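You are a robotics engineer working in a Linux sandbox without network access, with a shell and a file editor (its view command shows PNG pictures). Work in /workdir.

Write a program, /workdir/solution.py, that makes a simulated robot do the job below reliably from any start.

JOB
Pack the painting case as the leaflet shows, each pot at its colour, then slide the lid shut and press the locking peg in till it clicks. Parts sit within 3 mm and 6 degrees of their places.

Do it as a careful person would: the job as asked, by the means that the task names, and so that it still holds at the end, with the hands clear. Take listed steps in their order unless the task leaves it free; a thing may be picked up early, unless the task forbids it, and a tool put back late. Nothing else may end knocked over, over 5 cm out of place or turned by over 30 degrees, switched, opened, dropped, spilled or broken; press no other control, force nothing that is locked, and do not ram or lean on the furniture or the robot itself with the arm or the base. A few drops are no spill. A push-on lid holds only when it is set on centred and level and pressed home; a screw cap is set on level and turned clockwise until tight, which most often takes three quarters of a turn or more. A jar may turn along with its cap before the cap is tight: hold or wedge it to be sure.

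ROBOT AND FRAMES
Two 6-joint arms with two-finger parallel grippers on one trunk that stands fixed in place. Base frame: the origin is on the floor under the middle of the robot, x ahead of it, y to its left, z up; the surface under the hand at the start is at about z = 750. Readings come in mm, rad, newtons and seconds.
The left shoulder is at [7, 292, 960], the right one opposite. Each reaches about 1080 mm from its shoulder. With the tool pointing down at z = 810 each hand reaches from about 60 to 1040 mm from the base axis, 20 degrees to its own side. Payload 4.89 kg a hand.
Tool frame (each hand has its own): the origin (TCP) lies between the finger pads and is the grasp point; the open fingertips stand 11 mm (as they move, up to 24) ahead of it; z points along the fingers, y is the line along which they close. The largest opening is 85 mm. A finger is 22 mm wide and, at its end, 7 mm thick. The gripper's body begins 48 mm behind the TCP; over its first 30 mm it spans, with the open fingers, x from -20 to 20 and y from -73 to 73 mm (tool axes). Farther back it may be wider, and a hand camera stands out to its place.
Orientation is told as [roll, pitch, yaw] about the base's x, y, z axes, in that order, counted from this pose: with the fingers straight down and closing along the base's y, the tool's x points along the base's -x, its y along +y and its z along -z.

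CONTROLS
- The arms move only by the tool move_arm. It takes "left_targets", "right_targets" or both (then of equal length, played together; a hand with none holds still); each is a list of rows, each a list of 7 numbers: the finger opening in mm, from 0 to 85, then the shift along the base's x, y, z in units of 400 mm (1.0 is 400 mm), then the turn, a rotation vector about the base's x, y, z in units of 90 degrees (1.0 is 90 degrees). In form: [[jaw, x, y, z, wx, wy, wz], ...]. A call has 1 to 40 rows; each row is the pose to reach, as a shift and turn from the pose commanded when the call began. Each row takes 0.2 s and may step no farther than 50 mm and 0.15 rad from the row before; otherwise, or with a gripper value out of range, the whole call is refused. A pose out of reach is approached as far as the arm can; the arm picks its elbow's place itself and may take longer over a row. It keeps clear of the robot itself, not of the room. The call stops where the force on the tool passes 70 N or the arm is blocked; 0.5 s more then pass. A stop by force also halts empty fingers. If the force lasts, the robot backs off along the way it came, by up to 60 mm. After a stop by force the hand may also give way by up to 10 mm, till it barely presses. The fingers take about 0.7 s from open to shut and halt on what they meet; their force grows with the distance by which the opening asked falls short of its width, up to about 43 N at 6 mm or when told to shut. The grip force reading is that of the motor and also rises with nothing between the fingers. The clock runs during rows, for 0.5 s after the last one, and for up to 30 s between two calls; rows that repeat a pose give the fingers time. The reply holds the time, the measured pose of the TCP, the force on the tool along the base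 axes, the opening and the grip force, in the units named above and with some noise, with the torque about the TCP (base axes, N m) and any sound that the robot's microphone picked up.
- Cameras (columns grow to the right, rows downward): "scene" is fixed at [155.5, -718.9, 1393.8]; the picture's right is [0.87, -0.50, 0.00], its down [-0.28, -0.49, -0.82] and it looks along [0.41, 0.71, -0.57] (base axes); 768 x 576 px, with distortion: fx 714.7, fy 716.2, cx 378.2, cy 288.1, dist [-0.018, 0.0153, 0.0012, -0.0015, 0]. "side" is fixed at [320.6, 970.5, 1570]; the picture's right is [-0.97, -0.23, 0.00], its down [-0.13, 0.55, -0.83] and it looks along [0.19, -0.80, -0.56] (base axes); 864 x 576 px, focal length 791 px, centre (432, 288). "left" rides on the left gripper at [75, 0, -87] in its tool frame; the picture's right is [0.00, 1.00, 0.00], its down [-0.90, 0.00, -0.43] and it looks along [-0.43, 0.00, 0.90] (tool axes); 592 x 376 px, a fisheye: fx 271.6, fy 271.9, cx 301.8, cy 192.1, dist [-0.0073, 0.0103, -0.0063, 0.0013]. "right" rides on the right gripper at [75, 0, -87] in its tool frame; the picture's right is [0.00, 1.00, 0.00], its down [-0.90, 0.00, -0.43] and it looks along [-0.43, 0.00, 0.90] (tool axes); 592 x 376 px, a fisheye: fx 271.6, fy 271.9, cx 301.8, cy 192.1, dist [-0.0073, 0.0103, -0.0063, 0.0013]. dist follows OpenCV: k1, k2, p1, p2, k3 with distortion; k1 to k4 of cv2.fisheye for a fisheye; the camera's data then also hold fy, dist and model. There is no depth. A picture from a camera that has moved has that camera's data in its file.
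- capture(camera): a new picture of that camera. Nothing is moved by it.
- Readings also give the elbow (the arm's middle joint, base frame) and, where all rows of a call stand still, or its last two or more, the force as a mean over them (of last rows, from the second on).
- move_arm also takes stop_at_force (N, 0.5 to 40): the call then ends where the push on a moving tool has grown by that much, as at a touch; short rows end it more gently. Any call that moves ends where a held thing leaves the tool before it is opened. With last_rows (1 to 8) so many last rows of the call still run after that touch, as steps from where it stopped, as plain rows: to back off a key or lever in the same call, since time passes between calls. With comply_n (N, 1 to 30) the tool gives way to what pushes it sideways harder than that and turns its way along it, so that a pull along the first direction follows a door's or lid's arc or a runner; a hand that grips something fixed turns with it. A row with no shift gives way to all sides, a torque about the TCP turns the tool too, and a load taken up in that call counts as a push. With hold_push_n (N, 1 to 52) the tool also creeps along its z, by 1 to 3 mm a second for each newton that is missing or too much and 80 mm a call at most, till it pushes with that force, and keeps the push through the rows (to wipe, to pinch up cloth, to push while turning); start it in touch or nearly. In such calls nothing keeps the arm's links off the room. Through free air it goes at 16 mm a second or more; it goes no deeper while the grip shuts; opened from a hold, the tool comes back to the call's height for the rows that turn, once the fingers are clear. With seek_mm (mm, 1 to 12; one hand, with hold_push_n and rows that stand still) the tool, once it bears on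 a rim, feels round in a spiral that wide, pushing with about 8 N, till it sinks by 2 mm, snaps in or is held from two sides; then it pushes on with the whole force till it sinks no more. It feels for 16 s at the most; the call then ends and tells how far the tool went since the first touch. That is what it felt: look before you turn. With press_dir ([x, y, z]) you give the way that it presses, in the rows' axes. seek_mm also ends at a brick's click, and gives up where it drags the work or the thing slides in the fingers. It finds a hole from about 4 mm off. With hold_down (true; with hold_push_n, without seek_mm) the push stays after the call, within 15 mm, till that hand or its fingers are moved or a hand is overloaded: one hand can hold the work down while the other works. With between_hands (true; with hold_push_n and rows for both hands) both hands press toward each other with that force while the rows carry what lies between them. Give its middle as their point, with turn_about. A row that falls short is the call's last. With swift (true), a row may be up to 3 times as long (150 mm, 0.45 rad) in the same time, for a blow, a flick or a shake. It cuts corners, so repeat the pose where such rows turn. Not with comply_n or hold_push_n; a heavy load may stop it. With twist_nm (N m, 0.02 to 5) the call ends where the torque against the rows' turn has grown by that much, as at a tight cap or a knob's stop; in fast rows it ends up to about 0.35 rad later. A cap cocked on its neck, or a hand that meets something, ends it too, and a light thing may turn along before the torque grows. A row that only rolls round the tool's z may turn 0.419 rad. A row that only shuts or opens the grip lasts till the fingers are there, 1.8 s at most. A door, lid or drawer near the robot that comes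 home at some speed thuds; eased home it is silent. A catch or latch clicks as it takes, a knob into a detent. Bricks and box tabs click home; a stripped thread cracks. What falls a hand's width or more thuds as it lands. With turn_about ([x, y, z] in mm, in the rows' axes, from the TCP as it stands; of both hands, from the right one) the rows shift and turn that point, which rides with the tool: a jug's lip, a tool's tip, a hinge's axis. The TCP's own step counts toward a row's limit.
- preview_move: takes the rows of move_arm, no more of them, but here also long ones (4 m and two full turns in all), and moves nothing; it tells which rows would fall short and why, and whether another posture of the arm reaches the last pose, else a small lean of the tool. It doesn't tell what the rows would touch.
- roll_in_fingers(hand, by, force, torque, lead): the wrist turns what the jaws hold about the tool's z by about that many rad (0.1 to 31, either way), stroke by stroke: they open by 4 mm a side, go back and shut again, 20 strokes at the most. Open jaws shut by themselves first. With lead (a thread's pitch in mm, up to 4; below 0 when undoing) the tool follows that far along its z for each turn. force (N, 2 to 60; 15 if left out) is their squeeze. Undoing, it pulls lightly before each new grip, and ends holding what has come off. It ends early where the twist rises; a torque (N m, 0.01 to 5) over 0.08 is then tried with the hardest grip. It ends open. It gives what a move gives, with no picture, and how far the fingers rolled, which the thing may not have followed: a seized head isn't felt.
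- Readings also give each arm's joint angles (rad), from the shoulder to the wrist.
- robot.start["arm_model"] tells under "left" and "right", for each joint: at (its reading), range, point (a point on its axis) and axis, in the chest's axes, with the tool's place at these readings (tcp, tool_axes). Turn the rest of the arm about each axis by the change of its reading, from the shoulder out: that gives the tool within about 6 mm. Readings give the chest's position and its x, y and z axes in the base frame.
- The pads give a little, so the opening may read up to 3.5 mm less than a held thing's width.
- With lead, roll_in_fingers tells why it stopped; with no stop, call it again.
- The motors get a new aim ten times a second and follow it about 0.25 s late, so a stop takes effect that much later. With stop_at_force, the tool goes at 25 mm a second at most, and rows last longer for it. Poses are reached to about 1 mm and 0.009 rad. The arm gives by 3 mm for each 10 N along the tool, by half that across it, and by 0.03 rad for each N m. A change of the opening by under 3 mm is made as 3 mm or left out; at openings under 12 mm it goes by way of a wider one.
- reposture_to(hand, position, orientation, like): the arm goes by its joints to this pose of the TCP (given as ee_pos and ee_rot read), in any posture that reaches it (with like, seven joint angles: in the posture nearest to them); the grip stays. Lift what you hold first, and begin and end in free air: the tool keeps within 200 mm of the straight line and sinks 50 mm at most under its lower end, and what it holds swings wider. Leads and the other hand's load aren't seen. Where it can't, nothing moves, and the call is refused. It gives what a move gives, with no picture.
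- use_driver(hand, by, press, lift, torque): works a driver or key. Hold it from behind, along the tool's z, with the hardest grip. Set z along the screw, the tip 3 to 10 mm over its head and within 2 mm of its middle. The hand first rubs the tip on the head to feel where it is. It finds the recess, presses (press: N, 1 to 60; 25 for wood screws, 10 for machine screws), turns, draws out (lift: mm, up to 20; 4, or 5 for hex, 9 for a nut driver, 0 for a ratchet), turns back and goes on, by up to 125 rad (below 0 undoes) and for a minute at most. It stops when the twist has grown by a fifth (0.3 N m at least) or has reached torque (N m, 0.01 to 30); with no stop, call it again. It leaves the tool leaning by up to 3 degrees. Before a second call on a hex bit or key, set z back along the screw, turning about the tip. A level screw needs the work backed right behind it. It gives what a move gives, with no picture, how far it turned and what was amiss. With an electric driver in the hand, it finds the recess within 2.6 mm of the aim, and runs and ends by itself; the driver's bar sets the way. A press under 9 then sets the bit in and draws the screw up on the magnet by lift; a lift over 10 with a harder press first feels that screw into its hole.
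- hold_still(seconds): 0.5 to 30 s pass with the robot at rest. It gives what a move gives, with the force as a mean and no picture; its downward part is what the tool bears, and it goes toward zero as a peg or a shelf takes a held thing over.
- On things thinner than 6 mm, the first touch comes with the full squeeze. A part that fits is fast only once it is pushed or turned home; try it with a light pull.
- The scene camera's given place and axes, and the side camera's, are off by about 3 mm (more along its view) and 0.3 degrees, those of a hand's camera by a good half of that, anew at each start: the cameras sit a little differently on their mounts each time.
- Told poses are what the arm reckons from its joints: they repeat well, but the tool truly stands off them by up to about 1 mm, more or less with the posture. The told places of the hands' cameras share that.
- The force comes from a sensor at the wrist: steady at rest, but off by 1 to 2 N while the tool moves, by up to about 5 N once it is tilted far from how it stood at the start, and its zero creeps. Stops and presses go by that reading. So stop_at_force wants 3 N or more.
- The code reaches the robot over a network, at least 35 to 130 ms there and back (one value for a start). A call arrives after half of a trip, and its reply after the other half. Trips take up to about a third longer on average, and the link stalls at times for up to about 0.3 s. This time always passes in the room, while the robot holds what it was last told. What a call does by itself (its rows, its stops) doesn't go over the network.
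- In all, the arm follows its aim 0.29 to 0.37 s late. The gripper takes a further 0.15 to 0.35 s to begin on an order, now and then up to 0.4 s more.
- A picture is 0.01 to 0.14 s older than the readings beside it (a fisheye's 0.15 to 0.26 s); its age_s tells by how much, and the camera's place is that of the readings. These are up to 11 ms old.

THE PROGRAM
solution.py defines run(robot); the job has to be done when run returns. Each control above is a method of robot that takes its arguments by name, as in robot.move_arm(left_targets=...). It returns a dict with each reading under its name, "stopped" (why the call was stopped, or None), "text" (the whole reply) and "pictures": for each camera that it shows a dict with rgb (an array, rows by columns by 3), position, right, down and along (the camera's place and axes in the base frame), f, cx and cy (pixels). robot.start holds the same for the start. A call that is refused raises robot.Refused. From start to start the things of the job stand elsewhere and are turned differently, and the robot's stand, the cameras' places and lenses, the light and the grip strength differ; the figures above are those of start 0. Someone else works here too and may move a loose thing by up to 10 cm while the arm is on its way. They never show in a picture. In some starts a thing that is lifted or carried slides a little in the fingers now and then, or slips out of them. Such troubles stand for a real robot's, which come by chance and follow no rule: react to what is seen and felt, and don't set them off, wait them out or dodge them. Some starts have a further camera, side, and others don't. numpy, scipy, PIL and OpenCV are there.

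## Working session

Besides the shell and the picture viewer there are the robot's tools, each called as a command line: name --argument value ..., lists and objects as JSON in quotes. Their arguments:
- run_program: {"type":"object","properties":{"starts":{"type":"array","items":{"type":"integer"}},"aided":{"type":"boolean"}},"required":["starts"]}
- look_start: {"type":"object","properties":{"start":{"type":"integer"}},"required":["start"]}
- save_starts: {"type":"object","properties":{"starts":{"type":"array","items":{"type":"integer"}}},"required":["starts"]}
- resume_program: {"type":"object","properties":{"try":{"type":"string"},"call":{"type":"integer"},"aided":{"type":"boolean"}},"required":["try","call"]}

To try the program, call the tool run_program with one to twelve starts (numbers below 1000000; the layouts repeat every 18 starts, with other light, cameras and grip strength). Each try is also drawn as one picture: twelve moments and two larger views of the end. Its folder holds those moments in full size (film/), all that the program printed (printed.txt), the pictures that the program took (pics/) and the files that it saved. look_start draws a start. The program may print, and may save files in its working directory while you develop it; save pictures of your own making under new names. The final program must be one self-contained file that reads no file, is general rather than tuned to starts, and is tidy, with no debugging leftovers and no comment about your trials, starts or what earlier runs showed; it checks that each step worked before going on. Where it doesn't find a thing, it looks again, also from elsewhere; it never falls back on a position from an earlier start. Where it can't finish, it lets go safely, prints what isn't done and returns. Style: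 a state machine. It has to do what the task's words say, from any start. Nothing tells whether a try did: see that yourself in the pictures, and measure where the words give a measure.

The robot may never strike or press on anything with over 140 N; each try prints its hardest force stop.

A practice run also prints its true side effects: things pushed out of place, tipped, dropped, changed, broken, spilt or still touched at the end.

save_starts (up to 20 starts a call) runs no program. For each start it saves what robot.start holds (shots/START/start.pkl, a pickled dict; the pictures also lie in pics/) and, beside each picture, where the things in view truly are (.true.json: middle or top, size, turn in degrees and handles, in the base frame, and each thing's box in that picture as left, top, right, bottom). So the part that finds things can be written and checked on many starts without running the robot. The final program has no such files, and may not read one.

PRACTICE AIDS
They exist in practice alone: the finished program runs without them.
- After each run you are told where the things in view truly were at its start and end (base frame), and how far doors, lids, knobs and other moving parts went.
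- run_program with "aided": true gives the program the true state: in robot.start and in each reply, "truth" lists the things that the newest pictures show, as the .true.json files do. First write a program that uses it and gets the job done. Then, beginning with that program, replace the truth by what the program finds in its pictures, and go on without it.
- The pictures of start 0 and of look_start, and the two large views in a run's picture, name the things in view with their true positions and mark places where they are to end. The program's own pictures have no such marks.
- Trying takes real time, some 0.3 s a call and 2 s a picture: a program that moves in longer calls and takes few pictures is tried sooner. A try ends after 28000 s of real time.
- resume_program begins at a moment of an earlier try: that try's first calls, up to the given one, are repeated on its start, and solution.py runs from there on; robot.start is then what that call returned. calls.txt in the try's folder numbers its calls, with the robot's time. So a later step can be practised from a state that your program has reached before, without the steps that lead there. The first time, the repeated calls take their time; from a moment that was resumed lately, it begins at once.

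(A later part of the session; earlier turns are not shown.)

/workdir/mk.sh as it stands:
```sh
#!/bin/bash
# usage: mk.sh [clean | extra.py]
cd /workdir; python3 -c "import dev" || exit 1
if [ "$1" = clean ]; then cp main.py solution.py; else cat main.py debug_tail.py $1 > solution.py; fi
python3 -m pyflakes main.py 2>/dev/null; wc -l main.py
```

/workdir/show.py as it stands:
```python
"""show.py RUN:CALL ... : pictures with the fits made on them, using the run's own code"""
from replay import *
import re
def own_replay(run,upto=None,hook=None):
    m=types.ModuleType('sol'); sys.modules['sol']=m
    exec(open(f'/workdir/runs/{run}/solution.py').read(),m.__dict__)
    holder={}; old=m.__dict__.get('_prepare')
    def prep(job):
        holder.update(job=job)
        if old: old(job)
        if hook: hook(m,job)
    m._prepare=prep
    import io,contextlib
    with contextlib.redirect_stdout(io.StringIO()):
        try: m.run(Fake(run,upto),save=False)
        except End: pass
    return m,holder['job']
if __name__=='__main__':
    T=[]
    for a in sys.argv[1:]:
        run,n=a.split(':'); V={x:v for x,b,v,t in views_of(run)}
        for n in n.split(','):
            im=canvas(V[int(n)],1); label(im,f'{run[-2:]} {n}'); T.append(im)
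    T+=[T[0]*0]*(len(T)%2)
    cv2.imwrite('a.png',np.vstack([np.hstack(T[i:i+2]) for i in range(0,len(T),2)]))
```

```bash
cd /workdir && cat src/g_arm.py src/h_grips.py
```

```text
# ---------------------------------------------------------------------------------------------
# The arms
# ---------------------------------------------------------------------------------------------

DOWN = np.diag([-1.0, 1.0, -1.0])
WIDE_OPEN = 85
AIM_STEP = np.array([0.65] * 3 + [0.35] * 3)    # the arm stands this far off its aim at most
SHOULDER = np.array([7, 292, 960])


class Setback(Exception):
    """A step didn't work, and the part has to be looked for again."""


def upright_tool(position, yaw):
    return pose(position, turn(Z, yaw) @ DOWN)


def lean_and_yaw(tool):
    """A tool's orientation as a rotation vector that leans it after a turn about the vertical."""
    lean = shortest_turn(-Z, tool[:3, 2])
    return np.r_[np.degrees(Rotation.from_matrix(lean).as_rotvec()), heading(-lean.T @ tool[:3, 0])]


def path(start, goal, pace, twist):
    """Even steps from one tool pose to another, which never wind the wrist past its stop."""
    first, last = lean_and_yaw(start), lean_and_yaw(goal)
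    shift = goal[:3, 3] - start[:3, 3]
    swing = norm((last - first)[:3]) + abs(last[3] - first[3])
    count = max(1, int(np.ceil(max(norm(shift) / pace, swing / twist))))
    for share in np.arange(1, count + 1) / count:
        angles = first + share * (last - first)
        yield pose(start[:3, 3] + share * shift, turn(angles[:3], 1) @ turn(Z, angles[3]) @ DOWN)


class Arm:
    """One arm with its gripper and camera. All arms share the newest readings."""

    def __init__(self, robot, side, readings):
        self.robot, self.side, self.readings = robot, side, readings
        self.sign = 1 if side == 'left' else -1
        self.mount = Mount()
        self.opening = WIDE_OPEN
        self.gripped_width = None
        self.aim = self.tool

    def read(self, name):
        return np.array(self.readings[f'{self.side}_{name}'], float)

    @property
    def tool(self):
        rotation = Rotation.from_euler('xyz', self.read('ee_rot')).as_matrix()
        return pose(self.read('ee_pos') + self.mount.offset, rotation @ DOWN)

    @property
    def width(self):
        return float(np.clip(self.read('width'), 0, WIDE_OPEN))

    def can_turn_to(self, tool):
        """Whether the wrist keeps clear of its stop in a tool pose."""
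        yaw = lean_and_yaw(tool)[3]
        bearing = heading(tool[:3, 3] - SHOULDER * (1, self.sign, 1))
        return abs(yaw) < 160 and abs(yaw - bearing) < 150

    def move(self, *goals, opening=None, pace=45, twist=8, rest=0, **options):
        """Goes through the goals at pace mm and twist degrees a row. Tells if it was stopped."""
        if opening is not None:
            self.opening = opening
        stops = [self.aim, *(goals or [self.aim])]
        steps = [step for leg in itertools.pairwise(stops) for step in path(*leg, pace, twist)]
        steps += steps[-1:] * rest
        while steps:
            offsets = [difference(step, self.aim) for step in steps[:40]]
            offsets = list(itertools.takewhile(lambda offset: norm(offset[3:]) < 160, offsets))
            rows = [[float(self.opening), *(offset[:3] / 400).tolist(), *(offset[3:] / 90).tolist()]
                    for offset in offsets]
            self.readings.update(self.robot.move_arm(**{f'{self.side}_targets': rows}, **options))
            if goals:
                self.follow(steps[len(rows) - 1])
            self.check_grip()
            if self.readings['stopped']:
                return True
            steps = steps[len(rows):]
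        return False

    def follow(self, goal):
        """Keeps track of the arm's aim, which is reset where it stops or falls short."""
        miss = difference(self.tool, goal)
        if not self.readings['stopped'] and norm(self.read('force')) > 4:
            self.aim = goal
        elif self.readings['stopped'] or norm(miss[:3]) > 5:
            self.aim = self.tool
        else:
            self.aim = nudged(goal, miss - np.clip(miss, -AIM_STEP, AIM_STEP))

    def check_grip(self):
        if self.gripped_width is not None and self.width < self.gripped_width - 3.5:
            self.gripped_width = None
            raise Setback('it slipped out of the fingers')

    def reach(self, *goals, **options):
        """A move through free air that has to arrive."""
        stopped = self.move(*goals, **options)
        miss = difference(goals[-1], self.tool)
        if stopped or norm(miss[:3]) > 8 or norm(miss[3:]) > 4:
            raise Setback('the hand could not get there')

    def view(self, picture):
        return View(picture, self.mount, self.tool, self.width)

    def look(self):
        return self.view(self.robot.capture(camera=self.side)['pictures'][self.side])


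# ---------------------------------------------------------------------------------------------
# Where the parts belong and how they are gripped
# ---------------------------------------------------------------------------------------------


@dataclass
class Handling:
    width: float            # between the fingers
    tip: tuple              # the fingertips in the part's axes (a rod's: above and along it)
    spare: float = 14       # by how much the fingers open wider on their way down
    inspect: tuple = (0, 12)    # from its place to where it is seen against a plain ground
    depth: float = 0        # from the first possible touch down to the seat
    push: float = 4         # with which it is set in
    caught: float = 0       # it is in its place's hold once it is this near to the seat
    search: tuple = ()      # shifts in the case's axes to try when it lands beside its place


LID_RUN = 240               # from where the lid's nose is held over the front wall till it is shut
LID_LIFTS = (0.8, 2, -0.4, 0.8)     # above the grooves' floors, from one attempt to the next
AROUND = ((0, 0.9), (0, -0.9), (0.8, 0.5), (-0.8, 0.5), (0.8, -0.5), (-0.8, -0.5))
HANDLING = {
    'rib': Handling(6, (0, 0, -5), spare=16, inspect=(22, 24), push=6, caught=12),
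    'pot': Handling(28, (0, 0, 5.6), inspect=(0, -102), depth=8, push=9, caught=4, search=AROUND),
    'candle': Handling(22, (0, -5, 8), depth=17, caught=9, search=((1, 0), (-1, 0))),
    'brush': Handling(9, (0, -6, 8), depth=10, caught=6.5, search=((1, 0), (-1, 0))),
    'lid': Handling(14, (0, -27, 4), spare=18, inspect=(0, -LID_RUN)),
    'peg': Handling(15, (0, 0, 3.5), inspect=(0, -70), depth=16, push=7, caught=9.5,
                    search=(*AROUND, (0, 1.8), (0, 2.7)))}

# A rib barely fits between the rails, so one corner goes first and leans on its rail: the shift
# towards that rail, the height above the seat and the tilt.
RIB_ENTRY = [(-0.8, 51, 4), (-0.8, 41.5, 4), (2.1, 41.5, 4), (1.9, 35, 2), (1.7, 28, 1), (1, 22, 0)]

# Grips on a part that has fallen over: the fingertips along its axis and beside it, the hand's
# lean from that side towards the part's top, the width, and what is to be done with the part.
RESCUES = {('rib', 'lying'): (0, 3.5, 30, 46.6, 'stand'),
           ('pot', 'lying'): (9, -3, 30, 28, 'stand'),
           ('pot', 'overturned'): (0, 3, -60, 26, 'lay'),
           ('peg', 'lying'): (2, 0.5, 30, 15, 'pack'),
           ('peg', 'overturned'): (9, 3.5, -60, 15, 'lay')}
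AMPLE_ROOM = 5              # around the fingers
NARROW_SPARE = 6
MOVE_COST = 3.5             # the room that it is worth not to have to move a part first


@dataclass(eq=False)
class Part:
    name: str
    kind: Kind
    tint: str
    place: np.ndarray       # in the case's axes
    yaws: tuple             # of the hand that may set it in, in the case's axes
    packed: bool = False
    setbacks: int = 0

    @property
    def handling(self):
        return HANDLING[self.kind.name]


def leaflet_steps(colours):
    """The parts in the leaflet's order, given the colours of the wells."""
    lengthwise = turn(X, -90)
    return [
        *(Part('rib', RIB, 'brown', pose((0, slot, 18)), (0,)) for slot in RIB_SLOTS),
        *(Part(f'{colour} pot', POT, colour, pose((*well, 20.5)), (90,))
          for colour, well in zip(colours, WELLS)),
        *(Part('candle', CANDLE, 'white', pose((x, -38.8, 25), lengthwise), (90, -90))
          for x in (35, -35)),
        Part('brush', BRUSH, 'purple', pose((0, -36.4, 26), lengthwise), (90, -90)),
        Part('lid', LID, 'pink', pose((0, -3, 41)), (90, -90)),
        Part('peg', PEG, 'brass', pose((0, -117, 43)), (-90,))]


def equivalent(kind, frame, other):
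    """Of the poses in which the part looks as it does in frame, the one nearest to other."""
    if kind.round:
        return pose(frame[:3, 3], shortest_turn(other[:3, 2], frame[:3, 2]) @ other[:3, :3])
    if kind is RIB and frame[:3, 0] @ other[:3, 0] < 0:
        return frame @ pose(rotation=turn(Z, 180))
    return frame


def squared(kind, held):
    """A part's pose in the tool's axes once the closing fingers have centred and squared it."""
    rotation = held[:3, :3]
    if kind.round:
        correction = shortest_turn(rotation[:, 2], rotation[:, 2] * (1, 0, 1))
    else:
        across = rotation[:, np.abs(rotation[1]).argmax()]
        correction = shortest_turn(across, np.sign(across[1]) * Y)
    return pose(held[:3, 3] * (1, 0, 1), correction @ rotation)


def deviation(kind, frame, goal):
    """How far a part is from a goal, in mm and in degrees."""
    step = difference(equivalent(kind, frame, goal), goal)
    return norm(step[:3]), norm(step[3:])


@dataclass
class Grip:
    tool: np.ndarray
    width: float
    opening: float          # of the fingers on their way down
    purpose: str            # pack, or set down on the board: move, stand or lay
    top: np.ndarray         # what is to point up when the part is set down, in the tool's axes
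    cost: float = 0
    room: float = 0         # the least gap between the open fingers and anything else

    @property
    def approach(self):
        return self.tool @ pose((0, 0, -45))

    @property
    def play(self):
        return min((self.opening - self.width) / 2, AMPLE_ROOM)

    def resembles(self, other):
        return (norm(self.tool[:3, 3] - other.tool[:3, 3]) < 6
                and abs(self.tool[:3, 1] @ other.tool[:3, 1]) > 0.98)

    def holds(self, width):
        """Whether fingers that have closed to this width hold the part."""
        if self.purpose == 'move':
            return max(3, self.width - 13) < width < self.width + 2
        return abs(width - self.width + 0.4) < 1.6


def grips_at(part, tip, up, closing, width, purpose, top, cost=0):
    """The grips with the fingertips at a point: the hand either way round, wide or narrow."""
    for across in (unit(np.cross(up, closing)), -unit(np.cross(up, closing))):
        rotation = np.array([across, np.cross(across, up), -up]).T
        tool = pose(tip + finger_reach(width) * up, rotation)
        for spare in (part.handling.spare, NARROW_SPARE):
            yield Grip(tool, width, width + spare, purpose, top @ rotation, cost)


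def direct_grips(part, frame):
    """Grips on a part that lies or stands as it will in the case."""
    kind, width, tip = part.kind, part.handling.width, part.handling.tip
    centre, axis = frame[:3, 3], frame[:3, 2]
    if kind.long_axis is Z:
        up = unit(Z - axis[2] * axis)
        holds = [(centre + tip[1] * up + (tip[2] + slide) * axis, np.cross(up, axis))
                 for slide in (0, -7, 7)]
    elif kind.round:
        up, holds = axis, [(carry(frame, tip), closing) for closing in circle(1, 0, 36)[:18]]
    else:
        up, holds = axis, [(carry(frame, tip), np.cross(axis, frame[:3, :3] @ kind.long_axis))]
    for spot, closing in holds:
        yield from grips_at(part, spot, up, closing, width, 'pack', up)


def rescue_grips(part, frame):
    """Grips on a part that has fallen over. The camera is low now and high after the turn."""
    axis = frame[:3, 2]
    if axis[2] < -0.8:
        posture, sides = 'overturned', unit(np.cross(circle(1, 0, 18), axis))
    elif part.kind.round:
        posture, sides = 'lying', [unit(Z - axis[2] * axis)]
    else:
        posture, sides = 'lying', [frame[:3, 1] * np.sign(frame[2, 1])]
    if (part.kind.name, posture) not in RESCUES:
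        return
    along, beside, lean, width, purpose = RESCUES[part.kind.name, posture]
    for side in sides:
        up = np.cos(np.radians(lean)) * side + np.sin(np.radians(lean)) * axis
        tip = frame[:3, 3] + along * axis + beside * side
        top = side if purpose == 'lay' else axis
        for grip in grips_at(part, tip, up, np.cross(axis, side), width, purpose, top):
            if grip.top[0] > -0.1:
                yield grip


def toppling_grips(part, frame):
    """Grips on a rib that stands on its teeth. It is set down aslant, so that it falls flat."""
    up, closing = -frame[:3, 2], frame[:3, 1]
    return grips_at(part, frame[:3, 3] + 2 * up, up, closing, part.handling.width, 'lay',
                    unit(up + 0.6 * closing))


def proper_grips(part, frame):
    if part.kind.long_axis is Z or frame[2, 2] > 0.8:
        family = direct_grips
    else:
        family = toppling_grips if part.kind is RIB and frame[2, 2] < -0.8 else rescue_grips
    return [grip for grip in family(part, frame) if angle_between(grip.tool[:3, 2], -Z) < 42]


def makeshift_grips(part, frame):
    """Grips across any stretch of a part, which serve to get it out of a tight place."""
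    kind, centre = part.kind, frame[:3, 3]
    points = carry(frame, kind.whole.edges) - centre
    axis = frame[:3, :3] @ (Z if kind.round else kind.long_axis)
    girth = np.median(np.ptp(kind.whole.corners, axis=0))
    for yaw, (roll, pitch), slide in itertools.product(
            heading(axis) + np.arange(0, 180, 15), ((0, 0), (18, 0), (-18, 0), (0, 22), (0, -22)),
            np.linspace(-0.33, 0.33, 7)):
        axes = turn(Z, yaw) @ turn(X, roll) @ turn(Y, pitch)
        local = points @ axes
        stretch = local[np.abs(local[:, 0] - slide * kind.length) < 11]
        if len(stretch) < 10 or np.ptp(stretch[:, 1]) > girth + 11:
            continue
        _, middle, height = (stretch.min(0) + stretch.max(0)) / 2
        width = np.ptp(stretch[:, 1])
        for depth in (4.5, 1.5):
            tip = centre + axes @ (slide * kind.length, middle, height - depth)
            cost = (MOVE_COST + 2 * abs(slide) + abs(roll + pitch) / 40 - depth / 4
                    + max(0, width - girth) / 8 + 1.2)
            yield from grips_at(part, tip, axes[:, 2], axes[:, 1], width, 'move', axes[:, 2], cost)


@functools.lru_cache(maxsize=64)
def hand_points(opening):
    """Points on the fingers and on the level of their tips between them, in tool axes."""
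    points, tip = hand_solid(opening).edges, finger_reach(opening)
    between = box((-11, 0, 11), np.arange(-opening / 2, opening / 2, 4), [tip])
    return np.vstack([points[points[:, 2] > tip - 75], between])


def clearance(grip, obstacles):
    """The least gap between the open fingers and the part or the obstacles."""
    points = carry(grip.tool, hand_points(round(grip.opening)))
    return min(grip.play, *(solid.gap(frame, points, AMPLE_ROOM) for solid, frame in obstacles))
```

```bash
cd /workdir && cat src/c_view.py src/e_case.py src/f_parts.py
```

```text
# ---------------------------------------------------------------------------------------------
# Pictures
# ---------------------------------------------------------------------------------------------

STEEP = 46                  # the largest angle from the vertical at which parts are looked for


class Mount:
    """What is learnt about an arm: how far its readings are off, its camera's error and cast."""

    def __init__(self):
        self.offset = np.zeros(3)
        self.error = np.zeros(6)
        self.cast = np.ones(3)


class View:
    """One picture of a hand's fisheye camera."""

    def __init__(self, picture, mount, tool, opening):
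        self.mount, self.tool, self.hand = mount, tool, hand_solid(opening)
        self.rgb = np.asarray(picture['rgb'], np.float32)
        axes = np.array([picture['right'], picture['down'], picture['along']]).T
        self.told = pose(picture['position'] + mount.offset, Rotation.from_matrix(axes).as_matrix())
        self.focus = np.array([picture['f'], picture['fy']])
        self.centre = np.array([picture['cx'], picture['cy']])
        self.distortion = np.r_[picture['dist'][::-1], 1]
        self.size = np.array(self.rgb.shape[1::-1])
        self.tints = {}
        balanced = cv2.GaussianBlur(self.rgb, (0, 0), 0.8) / mount.cast.astype(np.float32)
        hue, saturation, value = cv2.split(cv2.cvtColor(balanced, cv2.COLOR_RGB2HSV))
        grey = ((saturation < 0.1) & (value > 70) & (value < 200))[:int(self.centre[1])]
        level = np.median(value[:len(grey)][grey]) if grey.sum() > 2000 else 125
        self.colour = (hue, saturation, value / min(level, 170))

    @property
    def frame(self):
        return self.told @ nudged(np.eye(4), self.mount.error)

    @property
    def eye(self):
        return self.frame[:3, 3]

    def project(self, points):
        local = carry(inverse(self.frame), points)
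        radius = np.maximum(norm(local[..., :2]), 1e-9)
        angle = np.arctan2(radius, local[..., 2])
        scale = angle * np.polyval(self.distortion, angle ** 2) / radius
        return local[..., :2] * scale[..., None] * self.focus + self.centre

    def rays(self, pixels):
        offset = (np.asarray(pixels, float) - self.centre) / self.focus
        angle = bent = norm(offset)
        for _ in range(5):
            angle = bent / np.polyval(self.distortion, angle ** 2)
        local = np.concatenate([unit(offset) * np.sin(angle)[..., None],
                                np.cos(angle)[..., None]], -1)
        return local @ self.frame[:3, :3].T

    def on_plane(self, pixels, height):
        rays = self.rays(pixels)
        return self.eye + rays * ((height - self.eye[2]) / np.minimum(rays[..., 2:], -0.05))

    def covers(self, pixels, margin=5):
        """Which pixels lie in the picture and within the lens's circle."""
        inside = ((pixels >= margin) & (pixels < self.size - margin)).all(-1)
        return inside & (norm(pixels - self.centre) < self.focus[0] - margin)

    def sees(self, points, screens=(), margin=5):
        """Which points are in the picture and hidden neither by the hand nor by screens."""
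        seen = self.covers(self.project(points), margin)
        for solid, frame in [(self.hand, self.tool), *screens]:
            seen[seen] = ~solid.blocks(frame, self.eye, points[seen])
        return seen

    def faces(self, point, limit=STEEP):
        """Whether a point is seen steeply enough to tell what lies there."""
        return angle_between(self.eye - point, Z) < limit

    def mask(self, solid, frame, margin=2):
        """The pixels that a solid covers."""
        mask = np.zeros(self.rgb.shape[:2], np.uint8)
        for piece in solid.pieces:
            corners = carry(frame, piece)
            between = (corners[:8, None] + corners[None, -8:]).reshape(-1, 3) / 2
            hull = cv2.convexHull(np.rint(self.project(np.vstack([corners, between])))
                                  .astype(np.int32))
            cv2.fillConvexPoly(mask, hull, 1)
        return cv2.dilate(mask, np.ones((2 * margin + 1,) * 2)) > 0

    def tint(self, name):
        """How well each pixel matches a colour, from 0 to 1."""
        if name not in self.tints:
            hue, saturation, brightness = self.colour
            middle = np.mean(TINTS[name][0])
            channels = ((hue - middle + 180) % 360 - 180 + middle, saturation, brightness)
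            share = 1
            for values, (low, high), soft in zip(channels, TINTS[name], (5, 0.1, 0.25)):
                share = share * np.clip(np.minimum(values - low, high - values) / soft + 0.5, 0, 1)
            if name == 'brass':
                rimmed = cv2.blur((share > 0.5).astype(np.float32), (25, 25)) > 0.03
                share = np.maximum(share, rimmed * np.maximum(*map(self.tint, ('glint', 'white'))))
                share = cv2.morphologyEx(share, cv2.MORPH_CLOSE, np.ones((4, 4)))
            self.tints[name] = share.astype(np.float32)
        return self.tints[name]

    def normals(self, points, tangents, outward):
        """Pixel positions of edge points, and the edge's outward normals in the picture."""
        pixels = self.project(points)
        along = unit(self.project(points + 0.1 * tangents) - pixels)
        normals = along[:, ::-1] * (1, -1)
        side = ((self.project(points + 0.1 * outward) - pixels) * normals).sum(1)
        return pixels, normals * np.sign(side)[:, None]


def sample(image, pixels):
    pixels = np.asarray(pixels, np.float32)
    grid = pixels.reshape(len(pixels), -1, 2)
    values = cv2.remap(image, grid, None, cv2.INTER_LINEAR, borderMode=cv2.BORDER_REPLICATE)
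    return values.reshape(pixels.shape[:-1] + image.shape[2:])


def profiles(image, pixels, normals, reach):
    """The image along the normals, at half-pixel steps out to reach on both sides."""
    steps = np.arange(-2 * reach, 2 * reach + 1) / 2
    return sample(image, pixels[:, None] + steps[:, None] * normals[:, None])


def falls(lines, width):
    """How much each profile falls at every step, smoothed over about width pixels."""
    steps = np.arange(-4 * width, 4 * width + 1)
    kernel = -steps * np.exp(-0.5 * (steps / (1.4 * width)) ** 2)
    kernel = (2 * kernel / np.abs(kernel).sum()).astype(np.float32)
    return cv2.filter2D(lines.astype(np.float32), -1, kernel[None],
                        borderType=cv2.BORDER_REPLICATE)


def strongest(response, reach):
    """Offset in pixels and height of each row's peak within reach of its middle."""
    middle, span = response.shape[1] // 2, int(2 * reach)
    steps = np.arange(-span, span + 1)
    index = (response[:, middle + steps] * (1 - 0.4 * (steps / span) ** 2)).argmax(1)
    rows, column = np.arange(len(response)), middle + steps[index]
    for _ in range(2):
        column = np.clip(column + np.sign(response[rows, column + 1] - response[rows, column - 1])
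                         .astype(int) * (np.maximum(response[rows, column + 1],
                                                    response[rows, column - 1])
                                         > response[rows, column]), 1, 2 * middle - 1)
    before, peak, after = (response[rows, column + step] for step in (-1, 0, 1))
    fraction = np.clip(0.5 * (before - after) / np.minimum(before - 2 * peak + after, -1e-6), -1, 1)
    return (column + fraction - middle) / 2, peak


def solve(residuals, start, spread, scale):
    """One robust Gauss-Newton descent of residuals(x) -> (errors, weights), x drawn to zero."""
    x = np.array(start, float)
    errors, weights = residuals(x)
    slopes = np.column_stack([(residuals(x + 0.02 * step)[0] - errors) / 0.02
                              for step in np.eye(len(x))])
    step = np.zeros(len(x))
    for tolerance in (4 * scale, 2 * scale, scale, scale, scale):
        trust = weights / (1 + ((errors + slopes @ step) / tolerance) ** 2) ** 2
        stiffness = slopes.T @ (trust[:, None] * slopes) + np.diag(1 / np.square(spread))
        step = -np.linalg.solve(stiffness, slopes.T @ (trust * errors) + x / np.square(spread))
    return x + step


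def blobs(shares):
    """The pixels of each patch of colour, largest first."""
    mask = cv2.morphologyEx((shares > 0.5).astype(np.uint8), cv2.MORPH_OPEN, np.ones((2, 2)))
    mask = cv2.morphologyEx(mask, cv2.MORPH_CLOSE, np.ones((5, 5)))
    _, labels, stats, _ = cv2.connectedComponentsWithStats(mask)
    for index in 1 + np.argsort(-stats[1:, cv2.CC_STAT_AREA]):
        if stats[index, cv2.CC_STAT_AREA] >= 30:
            yield np.argwhere(labels == index)[:, ::-1]


# ---------------------------------------------------------------------------------------------
# Finding the case
# ---------------------------------------------------------------------------------------------


def case_edges():
    """Rims, peg hole and rings: points, tangents, outward directions, kinds of contrast."""
    top, wall = CASE_HEIGHT, FRONT_WALL_HEIGHT
    lines = [((-63, -124, wall), (63, -124, wall), -Y, 'outer'),
             ((-58, -110, wall), (58, -110, wall), Y, 'inner'),
             ((-64, 124, top), (64, 124, top), Y, 'outer'),
             ((-58, 118, top), (58, 118, top), -Y, 'inner'),
             ((-58, 42, 13), (58, 42, 13), -Y, 'inner')]
    for side in (-1, 1):
        lines += [((66 * side, -90, top), (66 * side, 122, top), side * X, 'outer'),
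                  ((66 * side, -123, 44), (66 * side, -98, 44), side * X, 'outer')]
    rows = [(point, unit(np.subtract(end, start)), outward, kind)
            for start, end, outward, kind in lines for point in along_line(start, end, 3)]
    for spoke in circle(1, 0, 32):
        tangent = np.cross(Z, spoke)
        rows.append((PEG_HOLE + 3.35 * spoke, tangent, -spoke, 'hole'))
        rows += [((*well, RING_HEIGHT) + RING_RADIUS * spoke, tangent, -spoke, 'ring')
                 for well in WELLS]
    return [np.array(column) for column in zip(*rows)]


CASE_EDGES = case_edges()
CASE_SEEN = 0.6             # the share of these edges that a picture has to show


def case_contrast(view, case, screens, reach):
    """The case's visible edge points, and how the picture darkens across each of them."""
    points, tangents, outward, kinds = CASE_EDGES
    placed, rotation = carry(case, points), case[:3, :3]
    tangents, outward = tangents @ rotation.T, outward @ rotation.T
    seen = (kinds != 'inner') | ((outward * unit(view.eye - placed)).sum(1) > 0.1)
    for side in (-1.5, 1.5):
        seen[seen] = view.sees((placed + side * outward + Z)[seen], [(CASE, case), *screens])
    if not seen.any():
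        return points[:0], np.zeros((0, 2)), np.zeros((0, 2)), np.zeros((0, 4 * reach + 1))
    pixels, normals = view.normals(placed[seen], tangents[seen], outward[seen])
    colours = profiles(view.rgb / view.mount.cast.astype(np.float32), pixels, normals, reach) + 8
    lines = np.where((kinds[seen] == 'ring')[:, None], colours.min(2), colours[..., 1])
    return points[seen], pixels, normals, falls(lines, 1) / cv2.dilate(lines, np.ones((1, 11)))


def search_case(view, case, screens, span):
    """The best of a grid of shifts and turns of the case, as a step for nudged."""
    points, pixels, normals, response = case_contrast(view, case, screens, 4 * span)
    if not len(points):
        return np.zeros(6)
    free = np.eye(6)[[0, 1, 2, 5]]
    slopes = np.array([((view.project(carry(nudged(case, step), points)) - pixels)
                        * normals).sum(1) for step in free])
    shifts = np.linspace(-span, span, 4 * span + 1)
    grid = np.array(list(itertools.product(shifts, shifts, [0], shifts[::4] * 0.3)))
    columns = np.clip(np.rint(2 * grid @ slopes).astype(int) + 8 * span, 0, 16 * span)
    scores = np.clip(response, -0.15, 0.25)[np.arange(len(points)), columns].sum(1)
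    return grid[scores.argmax()] @ free


def case_matches(view, case, screens, reach):
    points, pixels, normals, response = case_contrast(view, case, screens, reach + 4)
    offsets, heights = strongest(response, reach)
    return points, pixels + offsets[:, None] * normals, normals, np.clip(heights / 0.2, 0, 1)


def match_errors(view, frame, matches):
    points, found, normals, weights = matches
    return ((view.project(carry(frame, points)) - found) * normals).sum(1), weights


def support(errors, weights):
    """The share of the expected edge that is there."""
    return np.mean((np.abs(errors) < 1.3) & (weights > 0.3)) if len(errors) > 20 else 0.0


def fit_case(view, guess, screens=(), span=6):
    """The case's pose near a guess, at the guess's height, and its support."""
    spread = (20, 20, 0.3, 0.01, 0.01, 5)
    step = search_case(view, guess, screens, span)
    for reach in (3, 2, 2):
        matches = case_matches(view, nudged(guess, step), screens, reach)
        step = solve(lambda x: match_errors(view, nudged(guess, x), matches), step, spread, 0.7)
    case = nudged(guess, step)
    return case, support(*match_errors(view, case, matches))


def calibrate(views, guess):
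    """Fits the case and the camera's mounting error to views from several sides."""
    mount = views[0].mount
    spread = (20, 20, 6, 0.01, 0.01, 5, 6, 6, 6, 0.7, 0.7, 0.7)

    def errors(x, matches):
        mount.error = x[6:]
        return np.hstack([match_errors(view, nudged(guess, x[:6]), own)
                          for view, own in zip(views, matches)])

    x = np.r_[np.zeros(6), mount.error]
    cases = [fit_case(view, guess, span=8)[0] for view in views]
    for reach in (3, 3, 2, 2):
        matches = [case_matches(view, case, (), reach) for view, case in zip(views, cases)]
        for _ in range(2):
            x = solve(lambda x: errors(x, matches), x, spread, reach - 1.3)
        mount.error, cases = x[6:], [nudged(guess, x[:6])] * len(views)
    return cases[0], support(*errors(x, matches))


def spot_case(view, base=TABLE_HEIGHT + BOARD_THICKNESS, contents=()):
    """Looks for the four coloured wells, or the pots in them. Gives the case's pose, or None."""
    spots = []
    for colour in POT_COLOURS:
        filled = any(part.tint == colour for part in contents)
        for pixels in itertools.islice(blobs(view.tint(colour)), 15):
            points = view.on_plane(pixels, base + RING_HEIGHT + (12 if filled else -4))[:, :2]
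            if 15 < np.ptp(points, axis=0).max() < (60 if filled else 45):
                spots.append(points.mean(0))
    best, wells = (None, CASE_SEEN), np.c_[WELLS, np.zeros(4)]
    for (first, second), well in itertools.product(itertools.permutations(spots, 2), wells[::2]):
        if abs(norm(second - first) - norm(wells[1] - wells[0])) < 6:
            rotation = turn(Z, heading(second - first))
            case = pose((*first, base) - rotation @ well, rotation)
            gaps = norm(carry(case, wells)[:, None, :2] - np.array(spots)).min(1)
            if (gaps < 8).sum() >= 3:
                screens = [(part.kind.whole, case @ part.place) for part in contents]
                best = max(best, fit_case(view, case, screens, 8), key=lambda result: result[1])
    return best[0]


def board_cast(view, case):
    """The colour of the grey board around the case."""
    grid = box(np.arange(-150, 111, 5), np.arange(-250, 251, 5), [0])
    points = carry(case, grid)
    colours = sample(view.rgb, view.project(points[view.sees(points, [(CASE, case)])]))
    grey = colours[(np.ptp(colours, axis=1) < 0.2 * colours.max(1)) & (colours.max(1) > 70)
                   & (colours.max(1) < 210)]
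    return np.median(grey / grey.mean(1, keepdims=True), axis=0) if len(grey) > 50 else np.ones(3)


def well_colours(view, case):
    """The colour of each well, in the order of WELLS."""
    floors = [view.project(carry(case, circle(5, RING_HEIGHT - 6, 12, well))) for well in WELLS]
    return max(itertools.permutations(POT_COLOURS), key=lambda colours: sum(
        sample(view.tint(colour), floor).mean() for colour, floor in zip(colours, floors)))


# ---------------------------------------------------------------------------------------------
# Finding the parts
# ---------------------------------------------------------------------------------------------

GOOD_FIT = 0.5
EDGE_BLUR = 0.3             # by how many pixels blur may swell or shrink a part


def part_outline(kind, frame, eye):
    """Outline points and outward directions in own axes, and on which side the colour lies."""
    own_eye, rows = carry(inverse(frame), eye), []
    for solid, side in ((kind.body, 1), (kind.plain, 0), (kind.marks, -1)):
        if solid:
            points, outward = solid.outline(frame, eye)
            probes = points + 0.5 * outward + 0.7 * unit(own_eye - points)
            shown = ~kind.whole.blocks(np.eye(4), own_eye, probes)
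            rows.append((points[shown], outward[shown], np.full(shown.sum(), side)))
    return [np.concatenate(column) for column in zip(*rows)]


def outline_matches(view, kind, tint, frame, screens, reach, fine):
    """Where the picture shows the outline: by the part's colour, or finely by any contrast."""
    points, outward, sides = part_outline(kind, frame, view.eye)
    placed, outward = carry(frame, points), outward @ frame[:3, :3].T
    sight = unit(placed - view.eye)
    seen = view.sees(placed + 1.2 * outward - 2 * sight, screens)
    seen[seen] = view.sees((placed - outward - 2 * sight)[seen], screens)
    if not seen.any():
        return points[:0], np.zeros((0, 2)), np.zeros((0, 2)), np.zeros(0)
    points, placed, outward, sides = points[seen], placed[seen], outward[seen], sides[seen]
    pixels, normals = view.normals(placed, np.cross(outward, sight[seen]), outward)
    if fine:
        colours = profiles(view.rgb, pixels, normals, reach + 3)
        middle = colours.shape[1] // 2
        contrast = (colours[:, middle - 6:middle - 1] - colours[:, middle + 2:middle + 7]).mean(1)
        offsets, heights = strongest(falls((colours * unit(contrast)[:, None]).sum(2), 1), reach)
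        weights = np.clip(heights / 25 - 0.15, 0, 1)
    else:
        shares = profiles(view.tint(tint), pixels, normals, reach + 5) * sides[:, None]
        offsets, heights = strongest(falls(shares, 2), reach)
        weights = np.clip(heights / 0.5, 0, 1)
    return points, pixels + offsets[:, None] * normals, normals, weights


def colour_fill(view, kind, tint, frame, screens):
    """How much of the part's colour the picture shows just inside the outline."""
    points, outward, sides = part_outline(kind, frame, view.eye)
    probes = carry(frame, (points - 2 * outward)[sides > 0])
    probes = probes[view.sees(probes + 3 * unit(view.eye - probes), screens)]
    return sample(view.tint(tint), view.project(probes)).mean() if len(probes) > 5 else 0.0


def fit_part(views, kind, tint, guess, spread, screens=(), reaches=(8, 4), axes=np.eye(3)):
    """The part's pose near a guess and how well it fits, from 0 to 1.

    spread tells how far the pose may stray along and about the given axes.
    """
    def placed(x):
        return nudged(guess, np.r_[axes @ x[:3], axes @ x[3:6]])

    def errors(x):
        misses, weights = np.hstack([match_errors(view, placed(x), own)
                                     for view, own in zip(views, matches)])
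        return misses + x[6], weights

    x = np.zeros(7)
    for reach, fine in [(reach, False) for reach in reaches] + [(2, True)] * 2:
        matches = [outline_matches(view, kind, tint, placed(x), screens, reach, fine)
                   for view in views]
        x = solve(errors, x, np.r_[1.5 * np.array(spread), EDGE_BLUR], 0.7 if fine else reach / 3)
    misses, weights = errors(x)
    if len(misses) < 12:
        return placed(x), 0.0
    edge = np.mean(np.minimum(2 * weights, 1) / (1 + (misses / 0.9) ** 2))
    fill = min((colour_fill(view, kind, tint, placed(x), screens)
                for view, own in zip(views, matches) if len(own[0]) >= 6), default=0)
    return placed(x), edge * min(1.0, fill / 0.45)


def reversal(views, frame):
    """How much more the pictures show of the brush's tip at its other end, from -1 to 1."""
    def shown(view, option):
        matches = outline_matches(view, BRUSH, 'purple', option, (), 2, True)
        misses, weights = match_errors(view, option, matches)
        return weights[(np.abs(misses) < 1.2) & (matches[0][:, 2] < -37)].sum() / 42

    return np.mean([shown(view, frame @ BRUSH_REVERSED) - shown(view, frame) for view in views])


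def likeness(view, kind, tint, frame):
    """How well a part's colour fills its shape in the picture and ends around it, from 0 to 1."""
    shown = ~view.mask(view.hand, view.tool)

    def colour(area):
        return view.tint(tint)[area & shown].sum() / max(1, (area & shown).sum())

    inside = ~cv2.dilate((~view.mask(kind.body, frame, 0)).astype(np.uint8), None).astype(bool)
    if kind.marks:
        inside &= ~view.mask(kind.marks, frame)
    around = [view.mask(kind.whole, frame, 4)]
    if kind.long_axis is not None:
        around += [view.mask(kind.body, frame @ pose(shift * kind.long_axis), 0)
                   for shift in (-20, 20)]
    outside = ~view.mask(kind.whole, frame, 2)
    return min(1, colour(inside) / 0.75) * (1 - max(colour(area & outside) for area in around))


def best_shift(view, kind, shares, frame, shifts):
    """The shift that puts most colour just inside the outline and least outside, and its merit."""
    points, outward, sides = part_outline(kind, frame, view.eye)
    outward = 2.5 * outward * sides[:, None]
    picked = np.flatnonzero(sides)[::1 + len(sides) // 60]
    inner, outer = (sample(shares, view.project(
        carry(frame, (points + side * outward)[picked]) + shifts[:, None])).mean(1)
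        for side in (-1, 1))
    return (inner - outer).max(), shifted(frame, shifts[np.argmax(inner - outer)])


def guesses(view, kind, shares, pixels, floor, may_lean):
    """Resting poses that could explain a patch of colour, each with its merit."""
    for rotation, height in kind.rests:
        spots = view.on_plane(pixels[::1 + len(pixels) // 1500], floor + height)
        along = np.r_[np.linalg.eigh(np.cov(spots[:, :2].T))[1][:, 1], 0]
        variants = [(0, 0)]
        if kind.long_axis is not None:
            yaws, span = heading(along) + np.array([0, 180]), 48
            if may_lean:
                variants = list(itertools.product((0, -4, 4), (0, -21, 21)))
        else:
            yaws, span = np.arange(0, 360, 30 if abs(rotation[2, 2]) < 0.5 else 360), 12
        shifts = np.array([a * along + b * np.cross(Z, along) for a, b in
                           itertools.product(np.arange(-span, span + 1, 2), np.arange(-12, 13, 2))])
        for yaw in yaws:
            options = []
            for skew, lean in variants:
                frame = pose(spots.mean(0) + abs(lean) / 2 * Z,
                             turn(Z, yaw + skew) @ turn(Y, lean) @ rotation)
                merit, frame = best_shift(view, kind, shares, frame, shifts)
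                options.append((merit - abs(lean) / 700, frame))
            yield max(options, key=lambda option: option[0])


def best_fit(views, kind, tint, starts, screens, strict=False):
    """The best of the fits from several starts. Two views also tell height and tilt."""
    spread = (20, 20, 6, 2, 2, 15) if len(views) == 1 else (20, 20, 20, 10, 10, 15)

    def fit(start):
        frame, quality = fit_part(views, kind, tint, start, spread, screens)
        if strict and quality > GOOD_FIT:
            quality *= likeness(views[0], kind, tint, frame)
        return frame, quality

    def merit(result):
        frame, quality = result
        rise = 0 if kind.long_axis is Z else frame[2, 2]
        doubt = 1 if len(views) == 1 else 0.25
        return quality > GOOD_FIT, quality + doubt * (0.06 * (rise > 0.9) - 0.14 * (rise < -0.9))

    frame, quality = max(map(fit, starts), key=merit, default=(None, 0.0))
    if kind is BRUSH and quality and reversal(views, frame) > 0:
        frame = frame @ BRUSH_REVERSED
    return frame, quality
```

```bash
cd /workdir && grep -n -E '^(>|!!)' runs/033_start80/log.txt | head -50; timeout 500 python3 mkresume.py "033_start80:recover:rib:1"; ls runs | tail -20
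```

```text
1:> find_case  
9:> calibrate  
20:> find_case  
28:> calibrate  
69:> choose  
70:> search rib 
71:> locate rib 
78:> grasp rib 
81:> lift rib 
82:> align rib 
89:!! rib: INJECTED setback
90:> recover rib 
91:> put_back rib 
96:> choose rib 
97:> search rib 
98:> locate rib 
106:> grasp rib 
109:> lift rib 
110:> align rib 
113:!! rib: it slipped out of the fingers
114:> recover rib 
128:> search rib 
129:> locate rib 
136:> grasp rib 
139:> lift rib 
140:> align rib 
147:> enter_rib rib 
150:> release rib 
153:> check rib 
158:> note_packed rib 
159:> choose rib 
160:> search rib 
175:> locate rib 
189:> grasp rib 
192:> lift rib 
203:> set_down rib 
211:> search rib 
212:> locate rib 
220:> grasp rib 
223:> lift rib 
224:> set_down rib 
234:> search rib 
235:> locate rib 
243:> grasp rib 
246:> lift rib 
247:> align rib 
254:> enter_rib rib 
257:> release rib 
260:> check rib 
266:> note_packed rib 
033_start80 call 59
030_start67
030_start68
030_start69
030_start70
031_start71
031_start72
031_start73
031_start74
031_start75
031_start76
031_start77
031_start78
033_start80
033_start84
033_start88
034_start80
035_start81
035_start82
035_start83
035_start85
```

```bash
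cd /workdir && ./mk.sh resume.py && cat runs/033_start80/calls.txt | sed -n 55,63p | cut -c1-200
```

```text
1836 main.py
55 109.9 s capture
56 114.1 s move_arm
57 115.4 s move_arm
58 117.1 s move_arm
59 119.6 s move_arm
60 121.0 s move_arm
61 123.1 s move_arm
62 123.1 s capture
63 127.7 s move_arm
```

resume_program --try "033_start80" --call 59

```text
start 80: the program ran to its end; ended at 507 s after 211 calls; force stops 0; side effects: none; picture: runs/036_start80/film.png
truly, at the start (base frame, mm): notched rib middle [530.0, 225.0, 772.0], turned -90.0 degrees; notched rib middle [530.0, 275.0, 772.0], turned -90.0 degrees; blank candle middle [347.0, 279.0, 778.0], turned 0.0 degrees; blank candle middle [399.0, 279.0, 778.0], turned 0.0 degrees; kit brush middle [585.0, -214.0, 777.0], turned 180.0 degrees; red paint pot middle [392.0, -212.0, 774.0], turned 134.0 degrees; green paint pot middle [501.0, -131.0, 774.0], turned -46.0 degrees; blue paint pot middle [528.0, -287.0, 774.0], turned 93.0 degrees; yellow paint pot middle [396.0, -134.0, 774.0], turned 80.0 degrees; sliding lid middle [370.0, 17.0, 777.0], turned -90.0 degrees; locking peg middle [295.0, -176.0, 766.0], turned 165.0 degrees; painting case middle [515.0, 31.0, 783.0], turned -90.0 degrees; case leaflet middle [785.0, 97.0, 883.0], turned -88.0 degrees; case kit board middle [470.0, 35.0, 764.0], turned -90.0 degrees
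truly, at the end (base frame, mm): notched rib middle [514.0, -34.0, 777.0], turned -90.0 degrees; notched rib middle [514.0, 32.0, 777.0], turned -90.0 degrees; blank candle middle [480.0, -4.0, 784.0], turned 180.0 degrees; blank candle middle [549.0, -5.0, 784.0], turned 0.0 degrees; kit brush middle [515.0, -2.0, 785.0], turned 180.0 degrees; red paint pot middle [538.0, 130.0, 779.0], turned 134.0 degrees; green paint pot middle [538.0, 96.0, 779.0], turned -47.0 degrees; blue paint pot middle [490.0, 130.0, 779.0], turned 93.0 degrees; yellow paint pot middle [490.0, 96.0, 779.0], turned 80.0 degrees; sliding lid middle [514.0, 30.0, 808.0], turned -90.0 degrees; locking peg middle [515.0, -83.0, 802.0], turned 168.0 degrees; painting case middle [514.0, 34.0, 783.0], turned -90.0 degrees; case kit board middle [470.0, 37.0, 764.0], turned -90.0 degrees; tea towel middle [722.0, 650.0, 753.0], its own corners [[836.0, 817.0, 751.0], [831.0, 815.0, 753.0], [832.0, 808.0, 754.0], [832.0, 804.0, 756.0]], 26% lying open
211 The case is packed, shut and locked.
calls 211 cpu 34
```

```bash
cd /workdir && grep -n -E '^(>|!!)' runs/036_start80/log.txt | head -50
```

```text
1:> recover rib 
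14:> search rib 
84:> locate rib 
95:> grasp rib 
98:> lift rib 
104:> align rib 
110:> enter_rib rib 
113:> release rib 
116:> check rib 
122:> note_packed rib 
123:> choose rib 
124:> review rib 
129:> choose rib 
130:> search rib 
131:> locate rib 
138:> grasp rib 
141:> lift rib 
142:> align rib 
149:> enter_rib rib 
152:> release rib 
155:> check rib 
161:> note_packed rib 
162:> choose rib 
163:> search blue pot 
164:> locate blue pot 
172:> grasp blue pot 
175:> lift blue pot 
176:> align blue pot 
183:> insert blue pot 
186:> release blue pot 
189:> check blue pot 
194:> note_packed blue pot 
195:> choose blue pot 
196:> search red pot 
197:> locate red pot 
204:> grasp red pot 
207:> lift red pot 
208:> align red pot 
215:> insert red pot 
218:> release red pot 
221:> check red pot 
226:> note_packed red pot 
227:> choose red pot 
228:> search yellow pot 
243:> locate yellow pot 
250:> grasp yellow pot 
253:> lift yellow pot 
254:> align yellow pot 
265:> insert yellow pot 
268:> release yellow pot 
```

View /workdir/runs/036_start80/film.png

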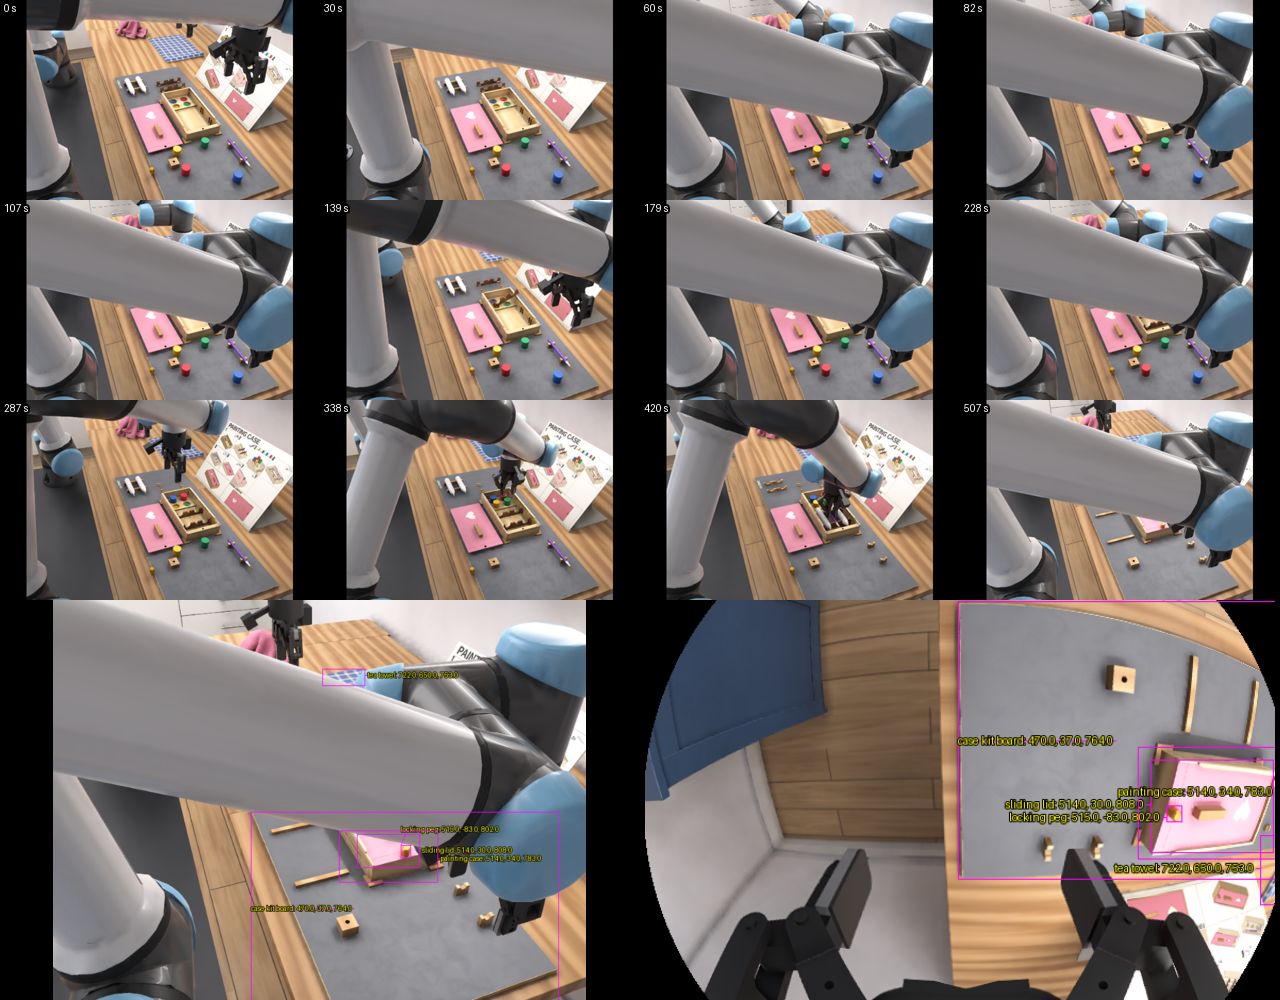

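```bash
cd /workdir && cat > seated.py <<'EOF'

def _prepare(job):
    globals()['SEATED'] = -99
EOF
./mk.sh seated.py
```

```text
1836 main.py
```

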